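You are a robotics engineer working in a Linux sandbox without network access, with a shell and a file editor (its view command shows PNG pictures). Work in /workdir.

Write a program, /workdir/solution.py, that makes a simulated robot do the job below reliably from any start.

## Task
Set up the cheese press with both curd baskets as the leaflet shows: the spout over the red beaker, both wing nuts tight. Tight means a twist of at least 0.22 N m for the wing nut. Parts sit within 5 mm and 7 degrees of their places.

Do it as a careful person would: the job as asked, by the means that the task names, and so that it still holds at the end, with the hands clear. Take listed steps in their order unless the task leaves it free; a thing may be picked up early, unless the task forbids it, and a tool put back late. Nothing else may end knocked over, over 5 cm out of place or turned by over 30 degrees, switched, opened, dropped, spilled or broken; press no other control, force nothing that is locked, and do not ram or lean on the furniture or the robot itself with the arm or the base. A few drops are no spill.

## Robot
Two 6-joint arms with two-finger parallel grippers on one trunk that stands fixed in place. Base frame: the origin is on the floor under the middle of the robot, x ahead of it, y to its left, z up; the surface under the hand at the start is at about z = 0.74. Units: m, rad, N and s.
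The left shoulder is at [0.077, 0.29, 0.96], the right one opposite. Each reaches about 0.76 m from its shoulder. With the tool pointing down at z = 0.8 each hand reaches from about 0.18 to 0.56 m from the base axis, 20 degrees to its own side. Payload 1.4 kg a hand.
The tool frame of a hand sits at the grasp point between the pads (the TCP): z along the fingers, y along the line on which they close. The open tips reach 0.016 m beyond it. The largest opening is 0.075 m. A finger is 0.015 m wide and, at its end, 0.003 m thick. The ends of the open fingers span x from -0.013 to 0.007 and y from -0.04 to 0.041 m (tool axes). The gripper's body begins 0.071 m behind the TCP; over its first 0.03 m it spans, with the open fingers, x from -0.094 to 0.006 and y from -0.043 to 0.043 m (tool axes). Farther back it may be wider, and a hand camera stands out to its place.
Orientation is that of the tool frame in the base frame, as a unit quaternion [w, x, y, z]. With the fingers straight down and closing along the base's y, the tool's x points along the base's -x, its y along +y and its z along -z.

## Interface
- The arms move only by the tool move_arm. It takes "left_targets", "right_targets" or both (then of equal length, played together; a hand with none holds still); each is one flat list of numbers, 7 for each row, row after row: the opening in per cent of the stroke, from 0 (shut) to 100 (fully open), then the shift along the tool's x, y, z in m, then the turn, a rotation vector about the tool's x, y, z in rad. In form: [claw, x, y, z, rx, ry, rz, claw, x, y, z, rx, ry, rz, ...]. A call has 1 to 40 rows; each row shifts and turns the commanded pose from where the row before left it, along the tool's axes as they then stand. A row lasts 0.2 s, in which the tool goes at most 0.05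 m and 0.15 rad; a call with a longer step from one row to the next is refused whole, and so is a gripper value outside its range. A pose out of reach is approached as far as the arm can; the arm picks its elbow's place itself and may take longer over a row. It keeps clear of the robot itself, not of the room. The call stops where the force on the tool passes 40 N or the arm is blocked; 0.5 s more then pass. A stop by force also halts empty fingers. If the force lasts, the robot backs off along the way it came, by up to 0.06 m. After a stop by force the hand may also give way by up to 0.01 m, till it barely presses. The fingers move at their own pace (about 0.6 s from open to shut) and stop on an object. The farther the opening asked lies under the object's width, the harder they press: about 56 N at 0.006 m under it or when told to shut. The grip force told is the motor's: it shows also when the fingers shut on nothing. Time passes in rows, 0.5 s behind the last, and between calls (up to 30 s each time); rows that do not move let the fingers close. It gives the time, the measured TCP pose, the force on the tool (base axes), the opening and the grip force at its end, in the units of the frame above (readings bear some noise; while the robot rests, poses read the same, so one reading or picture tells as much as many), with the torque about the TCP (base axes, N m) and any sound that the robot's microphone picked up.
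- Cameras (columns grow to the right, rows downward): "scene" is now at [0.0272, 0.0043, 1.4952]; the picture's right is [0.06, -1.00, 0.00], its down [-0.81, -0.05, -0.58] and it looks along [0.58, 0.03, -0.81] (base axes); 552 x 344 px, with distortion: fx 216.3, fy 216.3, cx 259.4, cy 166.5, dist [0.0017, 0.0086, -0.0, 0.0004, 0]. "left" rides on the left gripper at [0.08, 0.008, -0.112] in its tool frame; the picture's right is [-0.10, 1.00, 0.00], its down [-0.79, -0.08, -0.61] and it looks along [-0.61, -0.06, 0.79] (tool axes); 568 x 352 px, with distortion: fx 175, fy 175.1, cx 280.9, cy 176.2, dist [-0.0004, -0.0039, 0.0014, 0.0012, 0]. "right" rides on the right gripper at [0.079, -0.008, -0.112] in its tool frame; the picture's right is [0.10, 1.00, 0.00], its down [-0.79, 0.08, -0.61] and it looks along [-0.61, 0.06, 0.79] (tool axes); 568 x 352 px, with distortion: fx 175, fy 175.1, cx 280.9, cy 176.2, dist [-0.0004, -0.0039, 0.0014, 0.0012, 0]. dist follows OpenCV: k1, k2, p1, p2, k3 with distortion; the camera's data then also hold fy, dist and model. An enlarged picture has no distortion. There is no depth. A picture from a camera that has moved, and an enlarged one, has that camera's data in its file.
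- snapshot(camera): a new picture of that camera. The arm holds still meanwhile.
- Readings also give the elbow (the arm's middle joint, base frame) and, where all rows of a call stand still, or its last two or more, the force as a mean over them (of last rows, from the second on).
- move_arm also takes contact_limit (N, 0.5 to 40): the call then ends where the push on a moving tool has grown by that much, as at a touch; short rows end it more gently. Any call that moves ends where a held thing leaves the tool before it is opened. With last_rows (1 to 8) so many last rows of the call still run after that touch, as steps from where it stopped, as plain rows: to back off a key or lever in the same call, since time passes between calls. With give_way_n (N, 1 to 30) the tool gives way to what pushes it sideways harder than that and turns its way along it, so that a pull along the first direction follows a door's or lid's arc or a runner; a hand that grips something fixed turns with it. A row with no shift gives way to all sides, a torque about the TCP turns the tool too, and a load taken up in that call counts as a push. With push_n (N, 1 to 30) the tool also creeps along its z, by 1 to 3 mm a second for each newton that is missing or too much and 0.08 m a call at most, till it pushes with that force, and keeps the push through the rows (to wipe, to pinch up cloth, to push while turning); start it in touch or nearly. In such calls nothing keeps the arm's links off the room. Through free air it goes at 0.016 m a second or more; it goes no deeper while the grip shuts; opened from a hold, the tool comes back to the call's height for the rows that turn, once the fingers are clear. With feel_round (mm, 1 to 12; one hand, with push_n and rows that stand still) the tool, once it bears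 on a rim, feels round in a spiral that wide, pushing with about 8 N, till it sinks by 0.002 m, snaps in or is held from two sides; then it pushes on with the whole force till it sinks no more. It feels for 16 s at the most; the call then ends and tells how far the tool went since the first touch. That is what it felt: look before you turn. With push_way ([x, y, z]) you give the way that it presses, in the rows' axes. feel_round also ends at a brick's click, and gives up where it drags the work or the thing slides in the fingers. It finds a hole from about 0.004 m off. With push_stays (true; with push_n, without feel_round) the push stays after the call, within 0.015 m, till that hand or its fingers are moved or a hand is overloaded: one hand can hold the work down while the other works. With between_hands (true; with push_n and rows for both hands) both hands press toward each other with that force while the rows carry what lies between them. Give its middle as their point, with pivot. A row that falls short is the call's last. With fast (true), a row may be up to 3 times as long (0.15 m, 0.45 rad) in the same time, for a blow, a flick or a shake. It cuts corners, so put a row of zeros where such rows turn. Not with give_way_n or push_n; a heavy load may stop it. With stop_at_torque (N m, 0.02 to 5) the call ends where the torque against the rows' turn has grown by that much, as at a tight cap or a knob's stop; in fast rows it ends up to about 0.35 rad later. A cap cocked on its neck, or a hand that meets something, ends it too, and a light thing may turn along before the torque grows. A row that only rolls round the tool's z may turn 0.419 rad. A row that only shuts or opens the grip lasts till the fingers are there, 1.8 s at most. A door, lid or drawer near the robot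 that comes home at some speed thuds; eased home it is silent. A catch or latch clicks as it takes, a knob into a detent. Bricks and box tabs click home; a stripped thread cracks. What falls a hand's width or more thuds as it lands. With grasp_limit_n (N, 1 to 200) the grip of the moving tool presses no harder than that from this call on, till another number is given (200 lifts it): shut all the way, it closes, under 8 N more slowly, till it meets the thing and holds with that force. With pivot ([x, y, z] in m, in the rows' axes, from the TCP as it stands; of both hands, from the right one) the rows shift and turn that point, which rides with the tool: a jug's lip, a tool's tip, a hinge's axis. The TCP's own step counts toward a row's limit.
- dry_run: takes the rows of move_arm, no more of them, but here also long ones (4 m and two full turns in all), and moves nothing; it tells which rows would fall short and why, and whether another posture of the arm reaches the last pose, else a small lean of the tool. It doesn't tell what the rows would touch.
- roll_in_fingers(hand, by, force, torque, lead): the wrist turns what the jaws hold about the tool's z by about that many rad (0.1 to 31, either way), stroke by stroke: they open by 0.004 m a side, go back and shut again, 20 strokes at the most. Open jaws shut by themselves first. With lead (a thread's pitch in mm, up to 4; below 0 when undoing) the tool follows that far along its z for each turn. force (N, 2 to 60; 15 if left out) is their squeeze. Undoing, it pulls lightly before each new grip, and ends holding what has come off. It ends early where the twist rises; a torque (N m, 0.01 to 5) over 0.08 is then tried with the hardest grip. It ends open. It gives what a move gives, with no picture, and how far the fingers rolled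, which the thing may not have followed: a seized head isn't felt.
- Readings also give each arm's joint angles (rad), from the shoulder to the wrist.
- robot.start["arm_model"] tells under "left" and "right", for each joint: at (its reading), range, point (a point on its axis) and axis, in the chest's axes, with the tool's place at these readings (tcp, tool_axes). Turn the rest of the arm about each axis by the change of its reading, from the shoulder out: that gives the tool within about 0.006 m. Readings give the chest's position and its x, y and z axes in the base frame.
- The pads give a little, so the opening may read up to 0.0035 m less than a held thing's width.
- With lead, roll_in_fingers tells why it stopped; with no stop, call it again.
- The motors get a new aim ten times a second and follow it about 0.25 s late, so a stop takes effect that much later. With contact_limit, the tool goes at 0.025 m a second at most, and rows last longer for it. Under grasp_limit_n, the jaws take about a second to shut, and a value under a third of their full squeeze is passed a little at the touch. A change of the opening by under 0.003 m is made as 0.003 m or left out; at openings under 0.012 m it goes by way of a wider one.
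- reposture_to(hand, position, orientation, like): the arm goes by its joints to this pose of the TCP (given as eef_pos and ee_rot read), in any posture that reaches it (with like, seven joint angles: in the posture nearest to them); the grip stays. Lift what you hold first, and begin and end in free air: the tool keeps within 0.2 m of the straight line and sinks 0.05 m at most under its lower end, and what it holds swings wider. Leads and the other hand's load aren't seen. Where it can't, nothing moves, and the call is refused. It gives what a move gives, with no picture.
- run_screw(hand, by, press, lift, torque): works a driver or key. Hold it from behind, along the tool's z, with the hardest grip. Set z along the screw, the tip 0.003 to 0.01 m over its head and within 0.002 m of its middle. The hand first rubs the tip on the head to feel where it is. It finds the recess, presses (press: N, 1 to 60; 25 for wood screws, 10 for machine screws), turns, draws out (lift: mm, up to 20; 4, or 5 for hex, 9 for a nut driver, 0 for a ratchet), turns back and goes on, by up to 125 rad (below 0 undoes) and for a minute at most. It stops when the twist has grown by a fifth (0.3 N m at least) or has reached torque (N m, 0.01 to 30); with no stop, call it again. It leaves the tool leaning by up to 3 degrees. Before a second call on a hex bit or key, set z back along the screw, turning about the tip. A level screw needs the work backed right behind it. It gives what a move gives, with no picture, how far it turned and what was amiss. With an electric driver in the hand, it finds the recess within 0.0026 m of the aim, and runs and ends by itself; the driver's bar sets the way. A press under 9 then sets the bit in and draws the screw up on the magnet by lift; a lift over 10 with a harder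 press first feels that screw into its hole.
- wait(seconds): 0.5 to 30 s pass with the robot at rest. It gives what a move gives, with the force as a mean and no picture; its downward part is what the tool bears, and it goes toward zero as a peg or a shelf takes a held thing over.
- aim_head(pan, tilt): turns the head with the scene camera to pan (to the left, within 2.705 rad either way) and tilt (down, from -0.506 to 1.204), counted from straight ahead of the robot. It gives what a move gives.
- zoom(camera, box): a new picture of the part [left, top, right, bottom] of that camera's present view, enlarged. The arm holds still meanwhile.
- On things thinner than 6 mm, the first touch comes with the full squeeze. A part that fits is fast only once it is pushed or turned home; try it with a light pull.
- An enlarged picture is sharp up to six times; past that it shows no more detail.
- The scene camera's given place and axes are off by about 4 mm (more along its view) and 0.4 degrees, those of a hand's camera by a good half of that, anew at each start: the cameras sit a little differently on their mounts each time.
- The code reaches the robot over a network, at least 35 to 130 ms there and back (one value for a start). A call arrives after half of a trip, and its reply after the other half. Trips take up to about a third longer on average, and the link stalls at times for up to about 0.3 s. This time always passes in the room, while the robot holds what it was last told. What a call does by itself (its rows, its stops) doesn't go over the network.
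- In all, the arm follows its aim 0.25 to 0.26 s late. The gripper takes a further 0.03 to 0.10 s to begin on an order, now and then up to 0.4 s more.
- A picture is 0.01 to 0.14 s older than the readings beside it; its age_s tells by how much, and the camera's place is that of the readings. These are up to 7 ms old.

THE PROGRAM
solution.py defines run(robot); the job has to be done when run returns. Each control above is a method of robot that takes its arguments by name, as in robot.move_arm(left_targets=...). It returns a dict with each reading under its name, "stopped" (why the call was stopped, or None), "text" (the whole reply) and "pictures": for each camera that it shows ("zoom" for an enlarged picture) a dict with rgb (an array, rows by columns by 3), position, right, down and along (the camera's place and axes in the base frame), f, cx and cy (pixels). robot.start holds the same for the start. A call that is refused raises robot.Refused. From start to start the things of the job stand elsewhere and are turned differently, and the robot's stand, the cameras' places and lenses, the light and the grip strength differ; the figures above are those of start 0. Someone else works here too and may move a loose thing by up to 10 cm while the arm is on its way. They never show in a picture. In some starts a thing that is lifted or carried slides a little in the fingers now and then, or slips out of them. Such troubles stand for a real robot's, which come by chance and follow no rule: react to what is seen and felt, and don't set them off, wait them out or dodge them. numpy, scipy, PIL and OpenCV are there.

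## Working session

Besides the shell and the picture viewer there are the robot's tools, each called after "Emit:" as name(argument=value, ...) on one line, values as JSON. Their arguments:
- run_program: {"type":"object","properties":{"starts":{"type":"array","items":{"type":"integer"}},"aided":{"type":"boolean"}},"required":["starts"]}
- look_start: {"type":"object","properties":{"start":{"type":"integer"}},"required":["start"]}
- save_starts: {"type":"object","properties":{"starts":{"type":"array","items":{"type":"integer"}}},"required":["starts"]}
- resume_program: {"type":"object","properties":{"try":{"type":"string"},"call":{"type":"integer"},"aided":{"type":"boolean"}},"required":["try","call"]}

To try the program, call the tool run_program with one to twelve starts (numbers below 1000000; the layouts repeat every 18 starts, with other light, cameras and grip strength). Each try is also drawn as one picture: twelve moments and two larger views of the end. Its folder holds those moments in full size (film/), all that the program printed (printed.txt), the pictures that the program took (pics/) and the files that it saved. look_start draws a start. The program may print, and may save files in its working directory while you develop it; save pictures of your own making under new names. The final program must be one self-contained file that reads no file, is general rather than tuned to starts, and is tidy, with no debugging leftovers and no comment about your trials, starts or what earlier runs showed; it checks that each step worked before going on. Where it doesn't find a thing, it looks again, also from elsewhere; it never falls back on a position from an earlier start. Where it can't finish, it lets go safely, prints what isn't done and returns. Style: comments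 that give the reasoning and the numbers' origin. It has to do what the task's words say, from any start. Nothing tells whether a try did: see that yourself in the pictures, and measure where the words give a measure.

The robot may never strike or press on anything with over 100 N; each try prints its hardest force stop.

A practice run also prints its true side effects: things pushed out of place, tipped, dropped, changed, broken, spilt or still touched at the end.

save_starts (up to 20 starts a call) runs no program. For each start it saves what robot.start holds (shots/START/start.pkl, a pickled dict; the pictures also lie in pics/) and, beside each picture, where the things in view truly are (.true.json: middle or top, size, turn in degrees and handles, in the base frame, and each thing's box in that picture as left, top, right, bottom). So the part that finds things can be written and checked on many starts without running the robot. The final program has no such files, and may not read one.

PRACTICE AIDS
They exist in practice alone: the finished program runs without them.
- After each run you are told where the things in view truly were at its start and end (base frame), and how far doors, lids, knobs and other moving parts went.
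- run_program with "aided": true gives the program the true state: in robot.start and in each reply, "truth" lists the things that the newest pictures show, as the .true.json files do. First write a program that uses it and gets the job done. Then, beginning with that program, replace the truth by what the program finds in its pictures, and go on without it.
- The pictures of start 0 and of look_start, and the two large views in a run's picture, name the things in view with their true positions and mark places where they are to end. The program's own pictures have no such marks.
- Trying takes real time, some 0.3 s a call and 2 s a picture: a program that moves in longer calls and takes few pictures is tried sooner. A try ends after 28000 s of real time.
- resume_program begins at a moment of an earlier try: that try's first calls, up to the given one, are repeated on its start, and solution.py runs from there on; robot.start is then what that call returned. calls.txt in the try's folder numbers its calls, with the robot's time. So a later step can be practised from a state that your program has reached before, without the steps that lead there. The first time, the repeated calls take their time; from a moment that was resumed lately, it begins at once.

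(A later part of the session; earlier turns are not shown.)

```bash
cd /workdir; sed -n 1,460p solution.py
```

```text
"""Sets up the cheese press in the leaflet's order.

The arms' readings are degrees off, while the parts fit within a millimetre.  So the program
keeps one Kalman filter over the arms' errors, the cameras' mounts and every part's pose, and
feeds it with edge-model fits from enlarged pictures.  Contact is sensed as lag: the soft arm
falls behind its command when something bears it.

Poses are 4x4 matrices, in metres and radians.  The parts' sizes are written in millimetres;
they were measured in enlarged pictures of the parts.
"""
from contextlib import contextmanager, suppress
from functools import cached_property
from itertools import product

import cv2
import numpy as np
from scipy.linalg import block_diag
from scipy.sparse.csgraph import dijkstra
from scipy.spatial import ConvexHull
from scipy.spatial.transform import Rotation

MM = 1e-3
DEG = np.pi / 180
X, Y, Z = range(3)
TABLE = 0.74    # height of the table top, from the task
RANDOM = np.random.default_rng(0)   # all searches draw from this, so a run can be repeated


class Trouble(Exception):
    """A step did not work out."""


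class Slip(Trouble):
    """What the fingers held has left them."""


# ---------------------------------------------------------------------------- poses

def shift(offset):
    """The pose (or poses) that only shifts."""
    offset = np.asarray(offset, float)
    pose = np.zeros(offset.shape[:-1] + (4, 4)) + np.eye(4)
    pose[..., :3, 3] = offset
    return pose


def rise(height):
    """The pose (or poses) that only shifts along z."""
    return shift(np.multiply.outer(height, [0, 0, 1]))


def spin(axis, angle):
    """The pose (or poses) that only turns about X, Y or Z."""
    angle = np.asarray(angle, float)
    i, j = (axis + 1) % 3, (axis + 2) % 3
    pose = np.zeros(angle.shape + (4, 4)) + np.eye(4)
    pose[..., i, i] = pose[..., j, j] = np.cos(angle)
    pose[..., j, i] = np.sin(angle)
    pose[..., i, j] = -np.sin(angle)
    return pose


def nudge(step):
    """The pose (or poses) of a step: three numbers of shift, then a rotation vector."""
    step = np.asarray(step, float)
    pose = shift(step[..., :3])
    turns = Rotation.from_rotvec(step[..., 3:].reshape(-1, 3))
    pose[..., :3, :3] = turns.as_matrix().reshape(step.shape[:-1] + (3, 3))
    return pose


def inverse(pose):
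    back = np.zeros_like(pose) + np.eye(4)
    back[..., :3, :3] = np.swapaxes(pose[..., :3, :3], -1, -2)
    back[..., :3, 3:] = -back[..., :3, :3] @ pose[..., :3, 3:]
    return back


def gap(start, end):
    """The step that leads from start to end, in start's axes."""
    between = inverse(start) @ end
    turn = Rotation.from_matrix(between[..., :3, :3]).as_rotvec()
    return np.concatenate([between[..., :3, 3], turn], -1)


def carry(pose, points):
    """Points given in the pose's axes, in the axes that the pose is given in."""
    points = np.asarray(points, float)
    if points.ndim == 1:
        return pose[..., :3, :3] @ points + pose[..., :3, 3]
    return points @ np.swapaxes(pose[..., :3, :3], -1, -2) + pose[..., None, :3, 3]


def adjoint(pose):
    """Takes a small step in the pose's axes to the same step in the outer axes."""
    turn = pose[:3, :3]
    matrix = block_diag(turn, turn)
    matrix[:3, 3:] = np.cross(pose[:3, 3], turn.T).T
    return matrix


def length(vector):
    return np.sqrt(np.einsum('...i,...i->...', vector, vector))


def heading(pose):
    """Angle of the pose's x axis, seen from above."""
    return np.arctan2(pose[..., 1, 0], pose[..., 0, 0])


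def tilt(pose):
    """Angle between the pose's z axis and the vertical."""
    return np.arccos(np.clip(pose[..., 2, 2], -1, 1))


def upright(pose, height):
    """The pose with its tilt taken out, set at the given height."""
    return shift([pose[0, 3], pose[1, 3], height]) @ spin(Z, heading(pose))


def wrapped(angle, period=2 * np.pi):
    return (angle + period / 2) % period - period / 2


# ---------------------------------------------------------------------------- shapes
# A part is a list of tubes and prisms.  Each gives the edges that a camera would see, tells
# which points it hides from an eye, and how far points are from it.

SKIN = 0.3 * MM     # a shape is shrunk by this much when hiding, so that its own edges show


def shares(span, spacing, least):
    """Evenly spread shares of a span, about the spacing apart."""
    count = max(least, int(span / spacing))
    return (np.arange(count) + 0.5) / count


class Tube:
    """An upright tube, or a cylinder if inner is 0.  Sizes are given in mm."""

    def __init__(self, outer, inner, low, high, at=(0, 0), shows='top mouth foot sides'):
        self.outer, self.inner, self.low, self.high = np.multiply([outer, inner, low, high], MM)
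        self.at = np.array([*at, 0]) * MM
        self.shows = shows

    def edges(self, eye, spacing):
        angle = 2 * np.pi * shares(2 * np.pi * self.outer, spacing, 16)
        out = np.stack([np.cos(angle), np.sin(angle), 0 * angle], 1)
        circles = (('top', self.outer, self.high), ('mouth', self.inner, self.high),
                   ('foot', self.outer, self.low), ('throat', self.inner, self.low))
        edges = [(self.at + radius * out + [0, 0, z], out[:, [1, 0, 2]] * [-1, 1, 0])
                 for name, radius, z in circles if radius and name in self.shows]
        if 'sides' in self.shows:
            x, y, _ = eye - self.at
            z = self.low + (self.high - self.low) * shares(self.high - self.low, spacing, 2)
            for side in (-1, 1):
                graze = np.arctan2(y, x) + side * np.arccos(min(1, self.outer / np.hypot(x, y)))
                foot = self.at + self.outer * np.array([np.cos(graze), np.sin(graze), 0])
                edges.append((foot + np.outer(z, [0, 0, 1]), np.tile([0, 0, 1.], (len(z), 1))))
        return edges

    def hides(self, points, eye):
        start, ray = points - self.at, eye - points
        climb = np.where(np.abs(ray[:, 2]) < 1e-9, 1e-9, ray[:, 2])
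        ends = (np.array([[self.low + SKIN], [self.high - SKIN]]) - start[:, 2]) / climb
        run = (ray[:, :2] ** 2).sum(1) + 1e-12
        nearest = -(start[:, :2] * ray[:, :2]).sum(1) / run
        miss = (start[:, :2] ** 2).sum(1) - nearest ** 2 * run

        def half_chord(radius):
            return np.sqrt(np.maximum(radius ** 2 - miss, 0) / run)

        wall = half_chord(self.outer - SKIN)
        enter = np.maximum(np.maximum(ends.min(0), nearest - wall), 0)
        leave = np.minimum(np.minimum(ends.max(0), nearest + wall), 1)
        bore = half_chord(self.inner + SKIN) if self.inner else 0
        return (leave > enter) & ((enter < nearest - bore) | (leave > nearest + bore))

    def distance(self, points):
        radius = length(points[:, :2] - self.at[:2])
        across = np.maximum(radius - self.outer, self.inner - radius if self.inner else -1)
        along = np.maximum(points[:, 2] - self.high, self.low - points[:, 2])
        return (np.hypot(np.maximum(across, 0), np.maximum(along, 0))
                + np.minimum(np.maximum(across, along), 0))


class Thread(Tube):
    """A threaded rod.  Seen level, its outline is a saw blade, of the given radius on average.

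    Seen from 17 degrees higher or more, the crests close up, and they stand out by 0.34 mm.
    """

    def edges(self, eye, spacing):
        edges = []
        for points, tangents in super().edges(eye, spacing):
            steep = ((eye - points)[:, 2:] / length((eye - points)[:, None, :2]) / 0.31) ** 4
            outward = (points - self.at) * [1, 1, 0] / self.outer
            edges.append((points + 0.34 * MM * steep / (1 + steep) * outward, tangents))
        return edges


class Prism:
    """A convex outline swept along an axis from low to high.  Sizes are given in mm."""

    def __init__(self, outline, low, high, axis=Z, shows=True):
        outline, n = np.array(outline, float), len(outline)
        corners = np.concatenate([np.insert(outline, axis, end, 1) for end in (low, high)]) * MM
        self.faces = np.unique(ConvexHull(corners).equations.round(9), axis=0)
        self.lines = [(corners[a], corners[b] - corners[a]) for i in range(n * shows)
                      for a, b in ((i, (i + 1) % n), (n + i, n + (i + 1) % n), (i, n + i))]
        self.corners = corners

    def edges(self, eye, spacing):
        edges = []
        for start, run in self.lines:
            points = start + np.outer(shares(length(run), spacing, 1), run)
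            edges.append((points, np.tile(run / length(run), (len(points), 1))))
        return edges

    def hides(self, points, eye):
        height = points @ self.faces[:, :3].T + self.faces[:, 3] + SKIN
        climb = (eye - points) @ self.faces[:, :3].T
        crossing = -height / np.where(np.abs(climb) < 1e-12, 1e-12, climb)
        enter = np.where(climb < 0, crossing, 0).max(1).clip(0)
        return enter < np.where(climb >= 0, crossing, 1).min(1).clip(None, 1)

    def distance(self, points):
        return (points @ self.faces[:, :3].T + self.faces[:, 3]).max(1)


def box(x0, x1, y0, y1, z0, z1, **options):
    return Prism([(x0, y0), (x1, y0), (x1, y1), (x0, y1)], z0, z1, **options)


class Model:
    """The shapes of one kind of part, with a ball round them all for quick tests.

    rough (mm) is how far its edges may lie off the true ones.
    """

    def __init__(self, name, shapes, mass=0.0, rough=0.15):
        self.name, self.shapes, self.mass, self.rough = name, shapes, mass, rough * MM
        hull = np.concatenate([shape.corners if isinstance(shape, Prism) else shape.at + [
            (shape.outer * np.cos(angle), shape.outer * np.sin(angle), z)
            for angle in np.arange(16) * np.pi / 8 for z in (shape.low, shape.high)]
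            for shape in shapes])
        self.hull = hull
        self.round = all(isinstance(shape, Tube) for shape in shapes)
        self.middle = (hull.min(0) + hull.max(0)) / 2
        self.radius = length(hull - self.middle).max()
        self.height = hull[:, 2].max()
        points = RANDOM.uniform(hull.min(0), hull.max(0), (5000, 3))
        self.solid = points[self.distance(points) < 0][:400]
        self.inside, self.core = self.solid[:80], self.solid.mean(0)

    def outline(self, eye, f):
        """Points on the edges that the part itself leaves in view, their tangents and edges.

        They lie about 6 pixels apart in a picture of focal length f.
        """
        spacing = max(6 * self.distance(eye[None])[0] / f, 0.7 * MM)
        edges = [edge for shape in self.shapes for edge in shape.edges(eye, spacing)]
        points, tangents = (np.concatenate(column) for column in zip(*edges))
        number = np.repeat(np.arange(len(edges)), [len(edge[0]) for edge in edges])
        seen = ~self.hides(points, eye)
        return points[seen], tangents[seen], number[seen]

    def hides(self, points, eye):
        return np.any([shape.hides(points, eye) for shape in self.shapes], 0)

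    def distance(self, points):
        return np.min([shape.distance(points) for shape in self.shapes], 0)


# Each part's origin lies under its middle.  The press has its rods along x and the beaker's
# ring toward -y; the tray has its spout toward -y; the nut has its wings along x.
ROD_X, ROD_TOP, RING_Y, PLINTH, PEDESTAL = 88, 223, -82.7, 22, 58
WING = [(8.2, 1.4), (12, 2.1), (21.9, 11.1), (21.9, 19.9), (18.1, 23), (12.9, 21), (6.9, 11.4)]
PRESS = Model('press', [
    box(-112, 112, -118, 70, 4, PLINTH),
    Tube(56, 0, PLINTH, PEDESTAL),
    Tube(27, 23, PLINTH, 24.2, at=(0, RING_Y), shows='top mouth'),
    *[Tube(3.8, 0, PLINTH, 63, at=(x, y), shows='sides') for x in (-42.7, 42.7)
      for y in (-42.7, 42.7)],
    *[Thread(3.66, 0, 30, ROD_TOP - 1.5, at=(x, 0), shows='sides') for x in (-ROD_X, ROD_X)],
    *[Tube(3, 0, ROD_TOP - 1.5, ROD_TOP, at=(x, 0), shows='top')
      for x in (-ROD_X, ROD_X)]])
BEAKER = Model('beaker', [Tube(22, 18.9, 1, 32), Tube(21, 0, 0, 3, shows='')], 0.03)
TRAY = Model('tray', [Tube(55, 52.4, 1.6, 18, shows='top mouth foot'),
                      Tube(53, 0, 0, 4, shows=''), box(-9, 9, -76, -54, 3, 11.6)], 0.1)
PLATE = Model('drip plate', [Tube(55, 52.4, 8.5, 25, shows='top mouth foot'),
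                             Tube(53, 0, 7, 11, shows=''), Tube(26, 23, 0, 7, shows='')], 0.12)
BASKET = Model('basket', [Tube(48, 45.4, 50.4, 52, shows='top'),
                          Tube(48, 43.9, 1.4, 50.4, shows='mouth foot sides'),
                          Tube(44, 0, 0, 28, shows='top')], 0.25)
FOLLOWER = Model('follower', [Tube(42.5, 0, 2, 11, shows='top foot'),
                              Tube(22, 0, 0, 30.5, shows=''), Tube(22, 0, 11, 12, shows='foot'),
                              Tube(20.4, 0, 30.5, 32, shows='top')], 0.06)
BAR = Model('bar', [box(-108, 108, -17, 17, 0, 18),
                    *[Tube(4.7, 0, 17, 18, at=(x, 0), shows='top')
                      for x in (-ROD_X, ROD_X)]], 0.08)
WASHER = Model('washer', [Tube(12, 4.5, 0, 2, shows='top mouth')])
NUT = Model('wing nut', [Tube(8.35, 4.2, 0, 11.1),
                         *[Prism(np.multiply(WING, [side, 1]), -1.85, 1.85, axis=Y)
                           for side in (-1, 1)]])
# All that will stand on the pedestal in the end.
STACK = Model('stack', [Tube(55, 0, PEDESTAL, 186), box(-108, 108, -17, 17, 186, 204)])
RAILS = (25, 72)
BOARD = Model('parts board', [box(-22, 22, -95, 95, 0, 8),
                              *[box(-20, 20, y - 4.2, y + 4.2, 8, 16) for y in RAILS]], rough=0.5)
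LEAFLET = Model('leaflet', [Prism([(-140, 0), (53, 0), (0, 265)], -210, 210, axis=X)], rough=3)
# The grey plate with the shoulders' two posts, in the base frame above the table's height.
# The middle of its front edge serves as a landmark.
CHASSIS = Model('chassis', [box(-400, 162.5, -432, 432, 56, 120, shows=False),
                            *[Tube(45, 0, 120, 220, at=(60, y), shows='') for y in (-300, 300)],
                            box(162.3, 162.5, -200, 200, 119.8, 120)], rough=1)


# ---------------------------------------------------------------------------- belief

class Belief:
    """One Kalman filter over everything that is known only roughly.

    Its members hold their own estimates; each gives pose(), jacobian() (the small step of that
    pose, in the base frame, for each of the filter's numbers) and correct(step).
    """

    def __init__(self):
        self.cov = np.zeros((0, 0))
        self.members = []

    def enrol(self, member, sigma):
        first = len(self.cov)
        self.cov = block_diag(self.cov, np.diag(np.square(sigma)))
        self.members.append(member)
        return slice(first, len(self.cov))

    def fade(self, slots, keep, doubt):
        """Keeps a share of what is known of these numbers and adds fresh doubt (a covariance)."""
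        self.cov[slots, :] *= keep
        self.cov[:, slots] *= keep
        self.cov[slots, slots] += doubt

    def relative(self, observer, thing):
        """The thing's pose in the observer's axes, and its jacobian in the thing's axes."""
        pose = thing.pose()
        jacobian = adjoint(inverse(pose)) @ (thing.jacobian() - observer.jacobian())
        return inverse(observer.pose()) @ pose, jacobian

    def doubt(self, observer, thing):
        jacobian = self.relative(observer, thing)[1]
        return jacobian @ self.cov @ jacobian.T

    def fuse(self, observer, thing, seen, information, pull):
        """Takes in a fit: the relative pose seen, its information, and the edges' pull there."""
        taken = np.zeros(len(self.cov))
        for _ in range(3):      # repeated, since the first corrections are some degrees large
            expected, jacobian = self.relative(observer, thing)
            spread = self.cov @ jacobian.T
            gain = spread @ np.linalg.inv(np.eye(6) + information @ jacobian @ spread)
            step = gain @ (information @ (gap(expected, seen) + jacobian @ taken) + pull) - taken
            for member in self.members:
                member.correct(step[member.slots])
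            taken += step
        self.cov -= gain @ information @ spread.T
        self.cov = (self.cov + self.cov.T) / 2


def sigmas(across, height, tipping, turning):
    """Six standard deviations of a pose from four, given in mm and degrees."""
    return np.array([across * MM] * 2 + [height * MM] + [tipping * DEG] * 2 + [turning * DEG])


class Frame:
    """A pose relative to a parent (None: the base frame), as a member of the belief."""

    def __init__(self, belief, parent, local, sigma):
        self.belief, self.parent, self.local = belief, parent, local
        self.slots = belief.enrol(self, sigma)

    def pose(self):
        return self.parent.pose() @ self.local if self.parent else self.local

    def jacobian(self):
        jacobian = self.parent.jacobian() if self.parent else np.zeros((6, len(self.belief.cov)))
        jacobian[:, self.slots] += adjoint(self.pose())
        return jacobian

    def correct(self, step):
        self.local = self.local @ nudge(step)

    def put(self, parent, pose, doubt):
        """Starts afresh from this pose in the base frame, from now on riding on the parent."""
        self.parent = parent
        self.local = inverse(parent.pose()) @ pose if parent else pose
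        self.belief.fade(self.slots, 0, doubt)

    def loosen(self, doubt):
        self.belief.fade(self.slots, 1, doubt)


class Thing(Frame):
    def __init__(self, belief, model, pose):
        super().__init__(belief, None, pose, np.zeros(6))
        self.model = model
        self.last = None    # where it was when it was last lost
        self.vague = False  # only its place is known, not how it lies

    def lies(self):
        return tilt(self.pose()) > 60 * DEG

    def roll(self):
        """How far a nut that lies has rolled toward one wing; it comes to rest at 16 degrees.

        One that has rolled much farther leans on something, and is taken as it is.
        """
        pose = self.pose()
        roll = np.arctan(pose[2, 0] / pose[2, 1]) if self.lies() and self.model is NUT else 0
        return roll if abs(roll) < 28 * DEG else 0

    def level(self, rough=False):
        """Its pose for grasping: a nut on its side rocks, but the fingers have to stay level.

        For a rough grasp only its place counts, and it is taken as if it stood upright there.
        """
        if rough:
            return shift(carry(self.pose(), self.model.core) - self.model.core)
        return self.pose() @ spin(Z, -self.roll())

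    def doubts(self, across, height, tipping, turning):
        """The covariance, in its own axes, for sigmas() about its middle in the base's axes."""
        pose = self.pose()
        spread = adjoint(inverse(pose) @ shift(carry(pose, self.model.middle))) * sigmas(
            across, height, tipping, turning)
        if self.model.round:    # its turn cannot be seen, so it is left as it is
            spread[5] = 0
        return spread @ spread.T

    def rests(self, across, turning):
        """The doubts of a part that rests on a level surface."""
        rocking = np.diag([0, 0, 0, 0, 0, 10 * DEG * (self.lies() and not self.model.round)]) ** 2
        return self.doubts(across, 0.3, 2 if self.lies() else 0.3, turning) + rocking


# ---------------------------------------------------------------------------- arms
# Links and ranges are those of robot.start["arm_model"], counted alike for both arms, and with
# the third, fourth and fifth joint at zero when the forearm is level and the tool points down.

UPPER_ARM, FOREARM, FOREARM_KINK, WRIST_DROP, SHOULDER_OUT = 0.264, 0.245, 0.06, 0.074, 0.02
DOWN = spin(Y, np.pi)
WRIST_TO_TOOL = shift([-0.044, 0, -0.1663]) @ DOWN
LINKS = shift([[0, 0, 0], [SHOULDER_OUT, 0, 0], [0, 0, UPPER_ARM], [FOREARM, 0, FOREARM_KINK],
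               [0, 0, -WRIST_DROP], [0, 0, 0]])
AXES = (Z, Y, Y, Y, X, Z)
# The elbow is straight at -1.33.  Beyond -0.9 it gains under 1 cm of reach, but the tool jumps.
LOWEST = np.array([-2.58, -1.535, -0.9, -3.106, -1.535, -2.059])
HIGHEST = np.array([2.58, 2.059, 1.483, -0.035, 1.535, 2.059])
LEVERS = np.array([0.45, 0.45, 0.35, 0.2, 0.17, 0.08])     # the hand's way per radian, roughly
STIFFNESS = np.array([90, 90, 90, 10, 10, 10])      # N m per radian, from pressing on the table
STROKE = 0.075
```

```bash
cd /workdir; sed -n 460,900p solution.py
```

```text
STROKE = 0.075


def link_poses(foot, joints):
    """The six links' poses and the tool's, for one set of joint angles or many."""
    poses = [foot]
    for index, (link, axis) in enumerate(zip(LINKS, AXES)):
        poses.append(poses[-1] @ link @ spin(axis, joints[..., index]))
    return poses[1:] + [poses[-1] @ WRIST_TO_TOOL]


def joints_for(foot, tool):
    """The joint angles for tool poses; out of reach, the elbow comes out straight."""
    wrist = inverse(foot) @ tool @ inverse(WRIST_TO_TOOL)
    swing = np.arctan2(wrist[..., 1, 3], wrist[..., 0, 3])
    wrist = spin(Z, -swing) @ wrist
    pitch = np.arctan2(wrist[..., 0, 2], wrist[..., 2, 2])
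    side = -np.arcsin(np.clip(wrist[..., 1, 2], -1, 1))
    roll = heading(spin(X, -side) @ spin(Y, -pitch) @ wrist)
    out = wrist[..., 0, 3] - SHOULDER_OUT + WRIST_DROP * np.sin(pitch)
    up = wrist[..., 2, 3] + WRIST_DROP * np.cos(pitch)
    span, forearm = np.hypot(out, up), np.hypot(FOREARM, FOREARM_KINK)
    cosine = (UPPER_ARM ** 2 + span ** 2 - forearm ** 2) / (2 * UPPER_ARM * span)
    shoulder = np.arctan2(out, up) - np.arccos(np.clip(cosine, -1, 1))
    slope = np.arctan2(FOREARM_KINK, FOREARM) - np.arctan2(
        up - UPPER_ARM * np.cos(shoulder), out - UPPER_ARM * np.sin(shoulder))
    return np.stack([swing, shoulder, slope - shoulder, pitch - slope, side, roll], -1)


def leeway(joints):
    """How far the joints are from the ends of their ranges; negative beyond them."""
    return np.minimum(joints - LOWEST, HIGHEST - joints).min(-1)


def travel_cost(start, end):
    return length((end - start) * LEVERS)


def sag_pattern(joints):
    """How gravity's bending of the joints varies with the posture, for five unknown amounts."""
    slope = joints[..., 1] + joints[..., 2]
    pitch = slope + joints[..., 3]
    pattern = np.zeros(joints.shape + (5,))
    pattern[..., 1, 0] = np.sin(joints[..., 1])
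    pattern[..., 1, 1] = pattern[..., 2, 2] = np.cos(slope)
    pattern[..., 3, 3] = np.sin(pitch)
    pattern[..., 4, 4] = np.sin(joints[..., 4]) * np.cos(pitch)
    return pattern


def finger_balls():
    """Balls (x, y, z, radius) that fill the finger on the +y side when the hand is shut.

    In pictures the finger is a wedge: one edge straight at x = 7 mm, the other slanting.  Its
    inner face draws back by 3 degrees, so that the tips touch first.
    """
    balls = []
    for z in (14.5, 9, 3, -5, -14, -25, -37, -50, -62):
        radius = np.interp(z, [-55, -14, 16], [24, 6.5, 3]) / 2
        back = np.interp(z, [-56, -45, -30, -5, 16], [-94, -66, -47, -24, -8]) + radius
        count = int((7 - radius - back) / (5 + radius)) + 2
        balls += [(x, radius + (16 - z) / 19, z, radius)
                  for x in np.linspace(back, 7 - radius, count)]
    return np.array(balls) * MM


FINGER = finger_balls()
# The gripper's body, its motor, the camera's stalk and the camera, in the tool's axes.
PALM = np.array([(x, y, -80, 17) for x in (-80, -56, -32, -8) for y in (-30, 0, 30)]
                + [(-44, 0, z, 33) for z in (-110, -140)]
                + [(x, 0, -128, 9) for x in (0, 20, 40, 60)]
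                + [(89, y, -124, 17) for y in (-7, 7)]) * MM
# Wrist, forearm and upper arm, by the number of the link that they ride on.  The shoulder can
# hide things but not hit them, so its balls are apart.
LIMBS = [(3, np.array([(0, 0, -74, 40), (65, 0, -70, 42), (40, 0, -20, 38)]) * MM),
         (2, np.array([(x, 0, 55, 45) for x in (40, 90, 140, 195, 245)]) * MM),
         (1, np.array([(0, 0, z, 50) for z in (198, 264)]) * MM)]
SHOULDER = [(1, np.array([(0, 0, z, 55) for z in (0, 66, 132)]) * MM)]
# The fingertips' corners in the tool's axes, and the middle of the pads just behind them.
TIP_CORNERS = np.array([(7, 0, 16), (-8, 0, 16)]) * MM
PAD = np.array([0, 0, 9]) * MM
PLAY = np.array([1.5, 1.5, 1.5, 2.5, 2.5, 2.5]) * 1e-3   # backlash and flex, per joint
MOST_LEAD = sigmas(8, 6, 1, 1)      # friction holds the tool this far off at most


def hand_balls(width):
    finger = FINGER + [0, width / 2, 0, 0]
    return np.concatenate([finger, finger * [1, -1, 1, 1], PALM])


class Arm:
    """One arm: what its readings mean, and how to move it.

    The true joint angles are the readings plus an offset, sag and play; the foot is off too.
    All poses that go in and out are true ones.
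    """

    def __init__(self, robot, belief, side):
        self.robot, self.belief, self.side = robot, belief, side
        self.sign = 1 if side == 'left' else -1
        self.foot = shift([0.06, 0.3 * self.sign, 0.96])
        self.errors = np.zeros(20)
        self.offset, self.sag, self.foot_error, self.play = np.split(self.errors, [6, 11, 14])
        self.slots = belief.enrol(self, np.r_[[1 * DEG] * 3, [3.5 * DEG] * 3, [0.004] * 5,
                                              [12 * MM] * 3, PLAY])
        self.joints = None
        self.read(robot.start)
        self.command = self.reading     # the pose last commanded, in the readings' terms
        self.lead = np.zeros(6)         # a step added to the tool's aim, to make up for friction
        self.opening = self.width
        self.held = None                # the part in the fingers
        self.way = None                 # how the last part was to be taken, till the hand is clear

    @contextmanager
    def as_if_at(self, joints):
        here, self.joints = self.joints, joints
        yield
        self.joints = here

    def read(self, reply):
        w, x, y, z = reply[self.side + '_ee_rot']
        reading = shift(reply[self.side + '_eef_pos'])
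        reading[:3, :3] = Rotation.from_quat([x, y, z, w]).as_matrix()
        self.width = reply[self.side + '_width']
        self.squeeze = reply[self.side + '_grasp_force']
        self.wrench = np.r_[reply[self.side + '_force'], reply[self.side + '_moment']]
        self.stand_at(reading)

    def stand_at(self, reading):
        """Takes a new reading.  What is known of the play is lost over about a radian's travel."""
        joints = joints_for(self.foot, reading)
        if self.joints is not None:
            keep = np.exp(-length(joints - self.joints))
            self.play *= keep
            self.belief.fade(slice(self.slots.stop - 6, self.slots.stop), keep,
                             np.diag(PLAY ** 2 * (1 - keep ** 2)))
        self.reading, self.joints = reading, joints

    def bend(self, joints):
        return self.offset + self.play + sag_pattern(joints) @ self.sag

    def links(self, joints):
        return link_poses(shift(self.foot_error) @ self.foot, joints + self.bend(joints))

    def solve(self, tool):
        """The joint readings at which the tool truly has these poses."""
        joints = joints_for(shift(self.foot_error) @ self.foot, tool)
        return joints - self.bend(joints - self.offset)

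    def pose(self):
        return self.links(self.joints)[-1]

    def jacobian(self):
        screws = np.stack([adjoint(link)[:, 3 + axis]
                           for link, axis in zip(self.links(self.joints), AXES)], 1)
        jacobian = np.zeros((6, len(self.belief.cov)))
        jacobian[:, self.slots] = np.hstack([screws, screws @ sag_pattern(self.joints),
                                             np.eye(6, 3), screws])
        return jacobian

    def correct(self, step):
        self.errors += step

    def balls(self, joints, width, limbs=LIMBS):
        """Centres and radii of the balls that fill the hand and the arm."""
        links = self.links(joints)
        groups = [(links[-1], hand_balls(width))] + [(links[i], balls) for i, balls in limbs]
        return (np.concatenate([carry(pose, balls[:, :3]) for pose, balls in groups], -2),
                np.concatenate([balls[:, 3] for _, balls in groups]))

    def own_room(self, joints, width):
        """The hand's clearance from the plate and the upper arm, as the robot reckons it.

        The robot goes by its readings here, and stops short of a pose that has none.
        """
        links, balls = link_poses(self.foot, joints), hand_balls(width)
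        centres = carry(links[-1], balls[:, :3])
        plate = CHASSIS.distance(centres.reshape(-1, 3) - [0, 0, TABLE]).reshape(-1, len(balls))
        local = carry(inverse(links[1]), centres)
        upper_arm = length(local - local.clip(0, [0, 0, UPPER_ARM])) - 0.05
        return (np.minimum(plate, upper_arm) - balls[:, 3]).min(1)

    def droop(self, joints):
        """How far the soft joints yield to the weight of what the hand holds."""
        if not self.held:
            return 0
        *links, tool = self.links(joints)
        load = carry(tool @ self.held.local, self.held.model.middle)
        levers = [np.cross(link[..., :3, axis], load - link[..., :3, 3])[..., 2]
                  for link, axis in zip(links, AXES)]
        return -9.81 * self.held.model.mass * np.stack(levers, -1) / STIFFNESS

    def led(self, poses, sign=1):
        """The poses with the lead added: its shift in the base's axes, its turn in their own."""
        return shift(sign * self.lead[:3]) @ poses @ nudge(np.r_[0, 0, 0, sign * self.lead[3:]])

    def send(self, joints, **options):
        """Plays these joint readings as rows.  To be stopped or to fall short is a trouble."""
        joints = np.asarray(joints)
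        poses = self.led(link_poses(self.foot, joints - self.droop(joints))[-1])
        for first in range(0, len(poses), 40):
            part = poses[first:first + 40]
            steps = gap(np.concatenate([[self.command], part[:-1]]), part)
            rows = np.insert(steps, 0, 100 * np.clip(self.opening / STROKE, 0, 1), 1)
            reply = self.robot.move_arm(**{self.side + '_targets': rows.ravel().tolist()},
                                        **options)
            self.command = part[-1]
            self.read(reply)
            stop = reply['stopped'] or 'out of reach' in reply['text'] and 'short of its aim'
            if stop:
                self.start_afresh(reply)
                kind = Slip if 'left the tool' in stop else Trouble
                raise kind(f'the {self.side} arm was {stop}')

    def start_afresh(self, reply):
        """After a stop the rows count on from where the tool is.

        A call that only fell short does not tell where its command has ended, so that is set.
        """
        self.command = self.reading
        self.lead[:] = 0
        if not reply['stopped'] and leeway(self.joints) > 0.01:
            with suppress(self.robot.Refused):
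                self.read(self.robot.reposture_to(hand=self.side,
                                                  position=reply[self.side + '_eef_pos'],
                                                  orientation=reply[self.side + '_ee_rot'],
                                                  like=reply[self.side + '_joint angles']))

    def aim(self):
        """The joint readings that were last asked for."""
        joints = joints_for(self.foot, self.led(self.command, -1))
        return joints + self.droop(joints + self.droop(joints))

    def follow(self, path, stride):
        """Moves through joint readings, with at most stride (one value a leg) to a row."""
        path = np.concatenate([[self.aim()], path])
        tools = link_poses(self.foot, path)[-1]
        legs = gap(tools[:-1], tools[1:])
        rows = np.maximum(length(legs[:, :3]) / stride, length(legs[:, 3:]) / np.minimum(
            0.12, 10 * np.asarray(stride)))
        clock = np.r_[0, np.cumsum(rows + 1e-9)]
        ticks = np.linspace(0, clock[-1], int(clock[-1]) + 2)[1:]
        self.send(np.stack([np.interp(ticks, clock, angles) for angles in path.T], 1))

    def reach(self, tools):
        """Like solve, for poses that the arm is to take now."""
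        joints = self.solve(tools)
        lowest = LOWEST - [0, 0, 0.25, 0, 0, 0]     # the elbow itself can go straighter
        if np.any(joints < lowest - 0.02) or np.any(joints > HIGHEST + 0.02):
            raise Trouble(f'the {self.side} arm cannot reach that far')
        return joints

    def sweep(self, tools, stride):
        """Moves the tool through these poses."""
        self.follow(self.reach(tools), stride)

    def glide(self, tool, stride=8 * MM):
        """Moves the tool in a straight line."""
        start = self.links(self.aim())[-1]
        step = gap(start, tool)
        count = int(length(step[:3]) / 0.01 + length(step[3:]) / 0.05) + 1
        self.sweep(start @ nudge(np.outer(np.arange(1, count + 1) / count, step)), stride)

    def miss(self, tool, point):
        """From where the point (tool axes) is to where it would be with the tool at this pose."""
        return carry(tool, point) - carry(self.pose(), point)

    def steer(self, tool, point, onward=0.0, free=False):
        """One step of aiming past friction: takes up most of the miss.

        Except in free air the height is left alone, so that the aim does not wind up against
        what bears the tool.
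        """
        level = rise(0 if free else self.miss(tool, point)[2]) @ self.pose()
        self.lead += 0.7 * np.r_[(tool - level)[:3, 3], gap(level, tool)[3:]]
        self.lead = self.lead.clip(-MOST_LEAD, MOST_LEAD)
        self.send([self.solve(rise(onward) @ tool)])

    def settle(self, tool, point=PAD, within=0.5 * MM, tries=6):
        """Moves to the pose and steers till the point is over its place, at about its height."""
        self.glide(tool)
        for _ in range(tries):
            miss, turn = self.miss(tool, point), length(gap(self.pose(), tool)[3:])
            off_height = abs(miss[2]) > within + 1.5 * MM
            if length(miss[:2]) < within and turn < 15 * within and not off_height:
                break
            self.steer(tool, point, free=off_height)
        if length(self.miss(tool, point)) > 12 * MM:    # friction alone leaves under 10 mm
            raise Trouble(f'something holds the {self.side} hand back')

    def lower(self, tool, point=PAD, stride=3 * MM, push=4 * MM, guided=False):
        """Sinks to the pose unless something bears the tool first; returns the height left.

        The tool is steered on the way, unless the work itself guides it.  It is borne when it
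        stalls although the aim has gone on by push (0.75 N a millimetre) beyond the 3 mm that
        friction lets it trail.  From rest, friction may hold it for 8 mm more.
        """
        aim = carry(self.links(self.aim())[-1], point)[2] - carry(tool, point)[2]
        above = -self.miss(tool, point)[2]
        stalled = 0 if guided else -8 * MM
        while above > 0.5 * MM and (stalled < push or above - aim < 3 * MM + push):
            step = np.clip(above, 1.5 * MM, stride)
            if guided:
                self.send([self.solve(rise(aim - step) @ tool)])
            else:
                self.steer(rise(aim) @ tool, point, -step)
            aim, before, above = aim - step, above, -self.miss(tool, point)[2]
            stalled = stalled + step if before - above < 0.4 * step else 0
        return above

    def grip(self, opening, **options):
        """Opens or shuts the fingers where they are, and waits for them."""
        self.opening = opening
        try:
            self.send([self.aim()] * 2, **options)
        except Trouble:     # the call has ended early, but the arm is at ease now
            self.send([self.aim()] * 2, **options)


# ---------------------------------------------------------------------------- vision

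DIRECTIONS = 8      # edge directions that the rough search tells apart


def camera_pose(data):
    pose = shift(data['position'])
    axes = np.array([data['right'], data['down'], data['along']], float).T
    pose[:3, :3] = Rotation.from_matrix(axes).as_matrix()
    return pose


class Camera(Frame):
    """The scene camera, or the one on an arm.  The mounts' doubts are those of the task."""

    def __init__(self, robot, belief, data, arm=None):
        self.robot, self.arm = robot, arm
        self.name = arm.side if arm else 'scene'
        self.f, self.centre = data['f'], np.array([data['cx'], data['cy']])
        self.size = np.array(data['rgb'].shape[1::-1])
        if arm:
            self.mount = (shift([0.0795, 0.00777 * arm.sign, -0.112])
                          @ spin(Z, (90 + 5.58 * arm.sign) * DEG) @ spin(X, -37.73 * DEG))
            # The pictures' places and the tool's readings differ by a constant millimetre.
            self.bias = shift((arm.reading @ self.mount - camera_pose(data))[:3, 3])
            super().__init__(belief, arm, self.mount, sigmas(2, 3, 0.25, 0.25))
        else:
            super().__init__(belief, None, camera_pose(data), sigmas(4, 6, 0.4, 0.4))

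    def pixels(self, points):
        """Where points of the base frame lie in the plain view; those behind it lie far off."""
        local = carry(inverse(self.pose()), points)
        return self.f * local[..., :2] / local[..., 2:].clip(0.01) + self.centre

    def enlarge(self, low, high):
        """A picture of the view's part between these pixels, as large as is still of use."""
        least = 1 / 4 if self.arm else 1 / 6
        low, high = np.clip([low, high], 0, self.size)
        half = self.size * np.clip(((high - low) / self.size).max(), least, 1) / 2
        middle = np.clip((low + high) / 2, half, self.size - half)
        corners = [int(round(value)) for value in (*(middle - half), *(middle + half))]
        for _ in range(3):
            data = self.robot.zoom(camera=self.name, box=corners)['pictures']['zoom']
            if not self.arm:
                break
            before = self.pose()
            self.arm.stand_at(self.bias @ camera_pose(data) @ inverse(self.mount))
            # A picture is older than the place that it tells, so the arm has to be at rest.
            if length(gap(before, self.pose())[:3]) < 0.6 * MM:
                break
            self.arm.read(self.robot.wait(seconds=0.5))
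        return Picture(self, data['rgb'], data['f'], (data['cx'], data['cy']))

    def panorama(self, zoom):
        """The whole view as one picture, put together from zoom by zoom enlarged ones."""
        f, centre, step = zoom * self.f, zoom * self.centre, self.size / zoom
        rgb = np.zeros((*zoom * self.size[::-1], 3), np.uint8)
        for corner in np.array(list(np.ndindex(zoom, zoom))) * step:
            tile = self.enlarge(corner - 2, corner + step + 2)
            scale = f / tile.f
            warp = np.column_stack([np.eye(2) * scale, centre - tile.centre * scale])
            cv2.warpAffine(tile.rgb, warp, rgb.shape[1::-1], rgb, borderMode=cv2.BORDER_TRANSPARENT)
        return Picture(self, rgb, f, centre)


class Picture:
    """An undistorted picture, with the edge measures that fitting needs."""

    def __init__(self, camera, rgb, f, centre):
        self.camera, self.rgb, self.f, self.centre = camera, rgb, f, np.array(centre)
        self.size = np.array(rgb.shape[1::-1])
        self.smooth = cv2.GaussianBlur(rgb.astype(np.float32), (0, 0), 0.8)
        self.pyramid = []

    def slope(self, *order):
        return cv2.Sobel(self.smooth, -1, *order, scale=1 / 8)

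    @cached_property
    def knee(self):
        """An edge counts half where its slope is three times the picture's usual one."""
        return max(3, 3 * np.median(length(self.slope(1, 0)[::4, ::4])))

    def project(self, points):
        """Pixels of points that are given in the camera's axes."""
        return self.f * points[..., :2] / points[..., 2:].clip(0.01) + self.centre

    def inside(self, pixels, border=4):
        return np.all((pixels > border) & (pixels < self.size - 1 - border), -1)

    def strength(self, slope):
        return slope ** 2 / (slope ** 2 + self.knee ** 2)

    def edge_map(self, level):
        """For each direction: the strongest edge across it within 2 ** level pixels or so."""
        if not self.pyramid:
            dx, dy = self.slope(1, 0), self.slope(0, 1)
            xx, xy, yy = (np.einsum('...i,...i->...', a, b) for a, b in ((dx, dx), (dx, dy),
                                                                          (dy, dy)))
            power = self.strength(np.sqrt(xx + yy))
            normal = np.arctan2(2 * xy, xx - yy) / 2
            self.pyramid.append(np.stack([
                power * np.cos(normal - np.float32(k * np.pi / DIRECTIONS)) ** 6
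                for k in range(DIRECTIONS)], -1))
        while len(self.pyramid) <= level:
            self.pyramid.append(cv2.dilate(self.pyramid[-1], np.ones((3, 3)))[::2, ::2].copy())
        return cv2.GaussianBlur(self.pyramid[level], (3, 3), 0)

    def nearest_edges(self, pixels, normals, reach):
        """How far along each normal the best edge lies, and how strong it is."""
        steps = np.arange(-reach - 1, reach + 1.1, 0.5)
        profile = 0
        for aside in (-1.5, 0, 1.5):
            grid = ((pixels + aside * normals[:, ::-1] * [1, -1])[:, None]
                    + steps[:, None] * normals[:, None]).astype(np.float32)
            profile = profile + cv2.remap(self.smooth, grid, None, cv2.INTER_LINEAR,
                                          borderMode=cv2.BORDER_REPLICATE) / 3
        slope = length(profile[:, 2:] - profile[:, :-2])
        before, here, after, steps = slope[:, :-2], slope[:, 1:-1], slope[:, 2:], steps[2:-2]
        peaks = (here >= before) & (here > after)
        merit = peaks * np.sqrt(here.clip(0, 8 * self.knee)) * np.exp(-(steps / reach) ** 2)
        best = np.arange(len(pixels)), merit.argmax(1)
        curve = np.minimum(before[best] - 2 * here[best] + after[best], -1e-6)
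```

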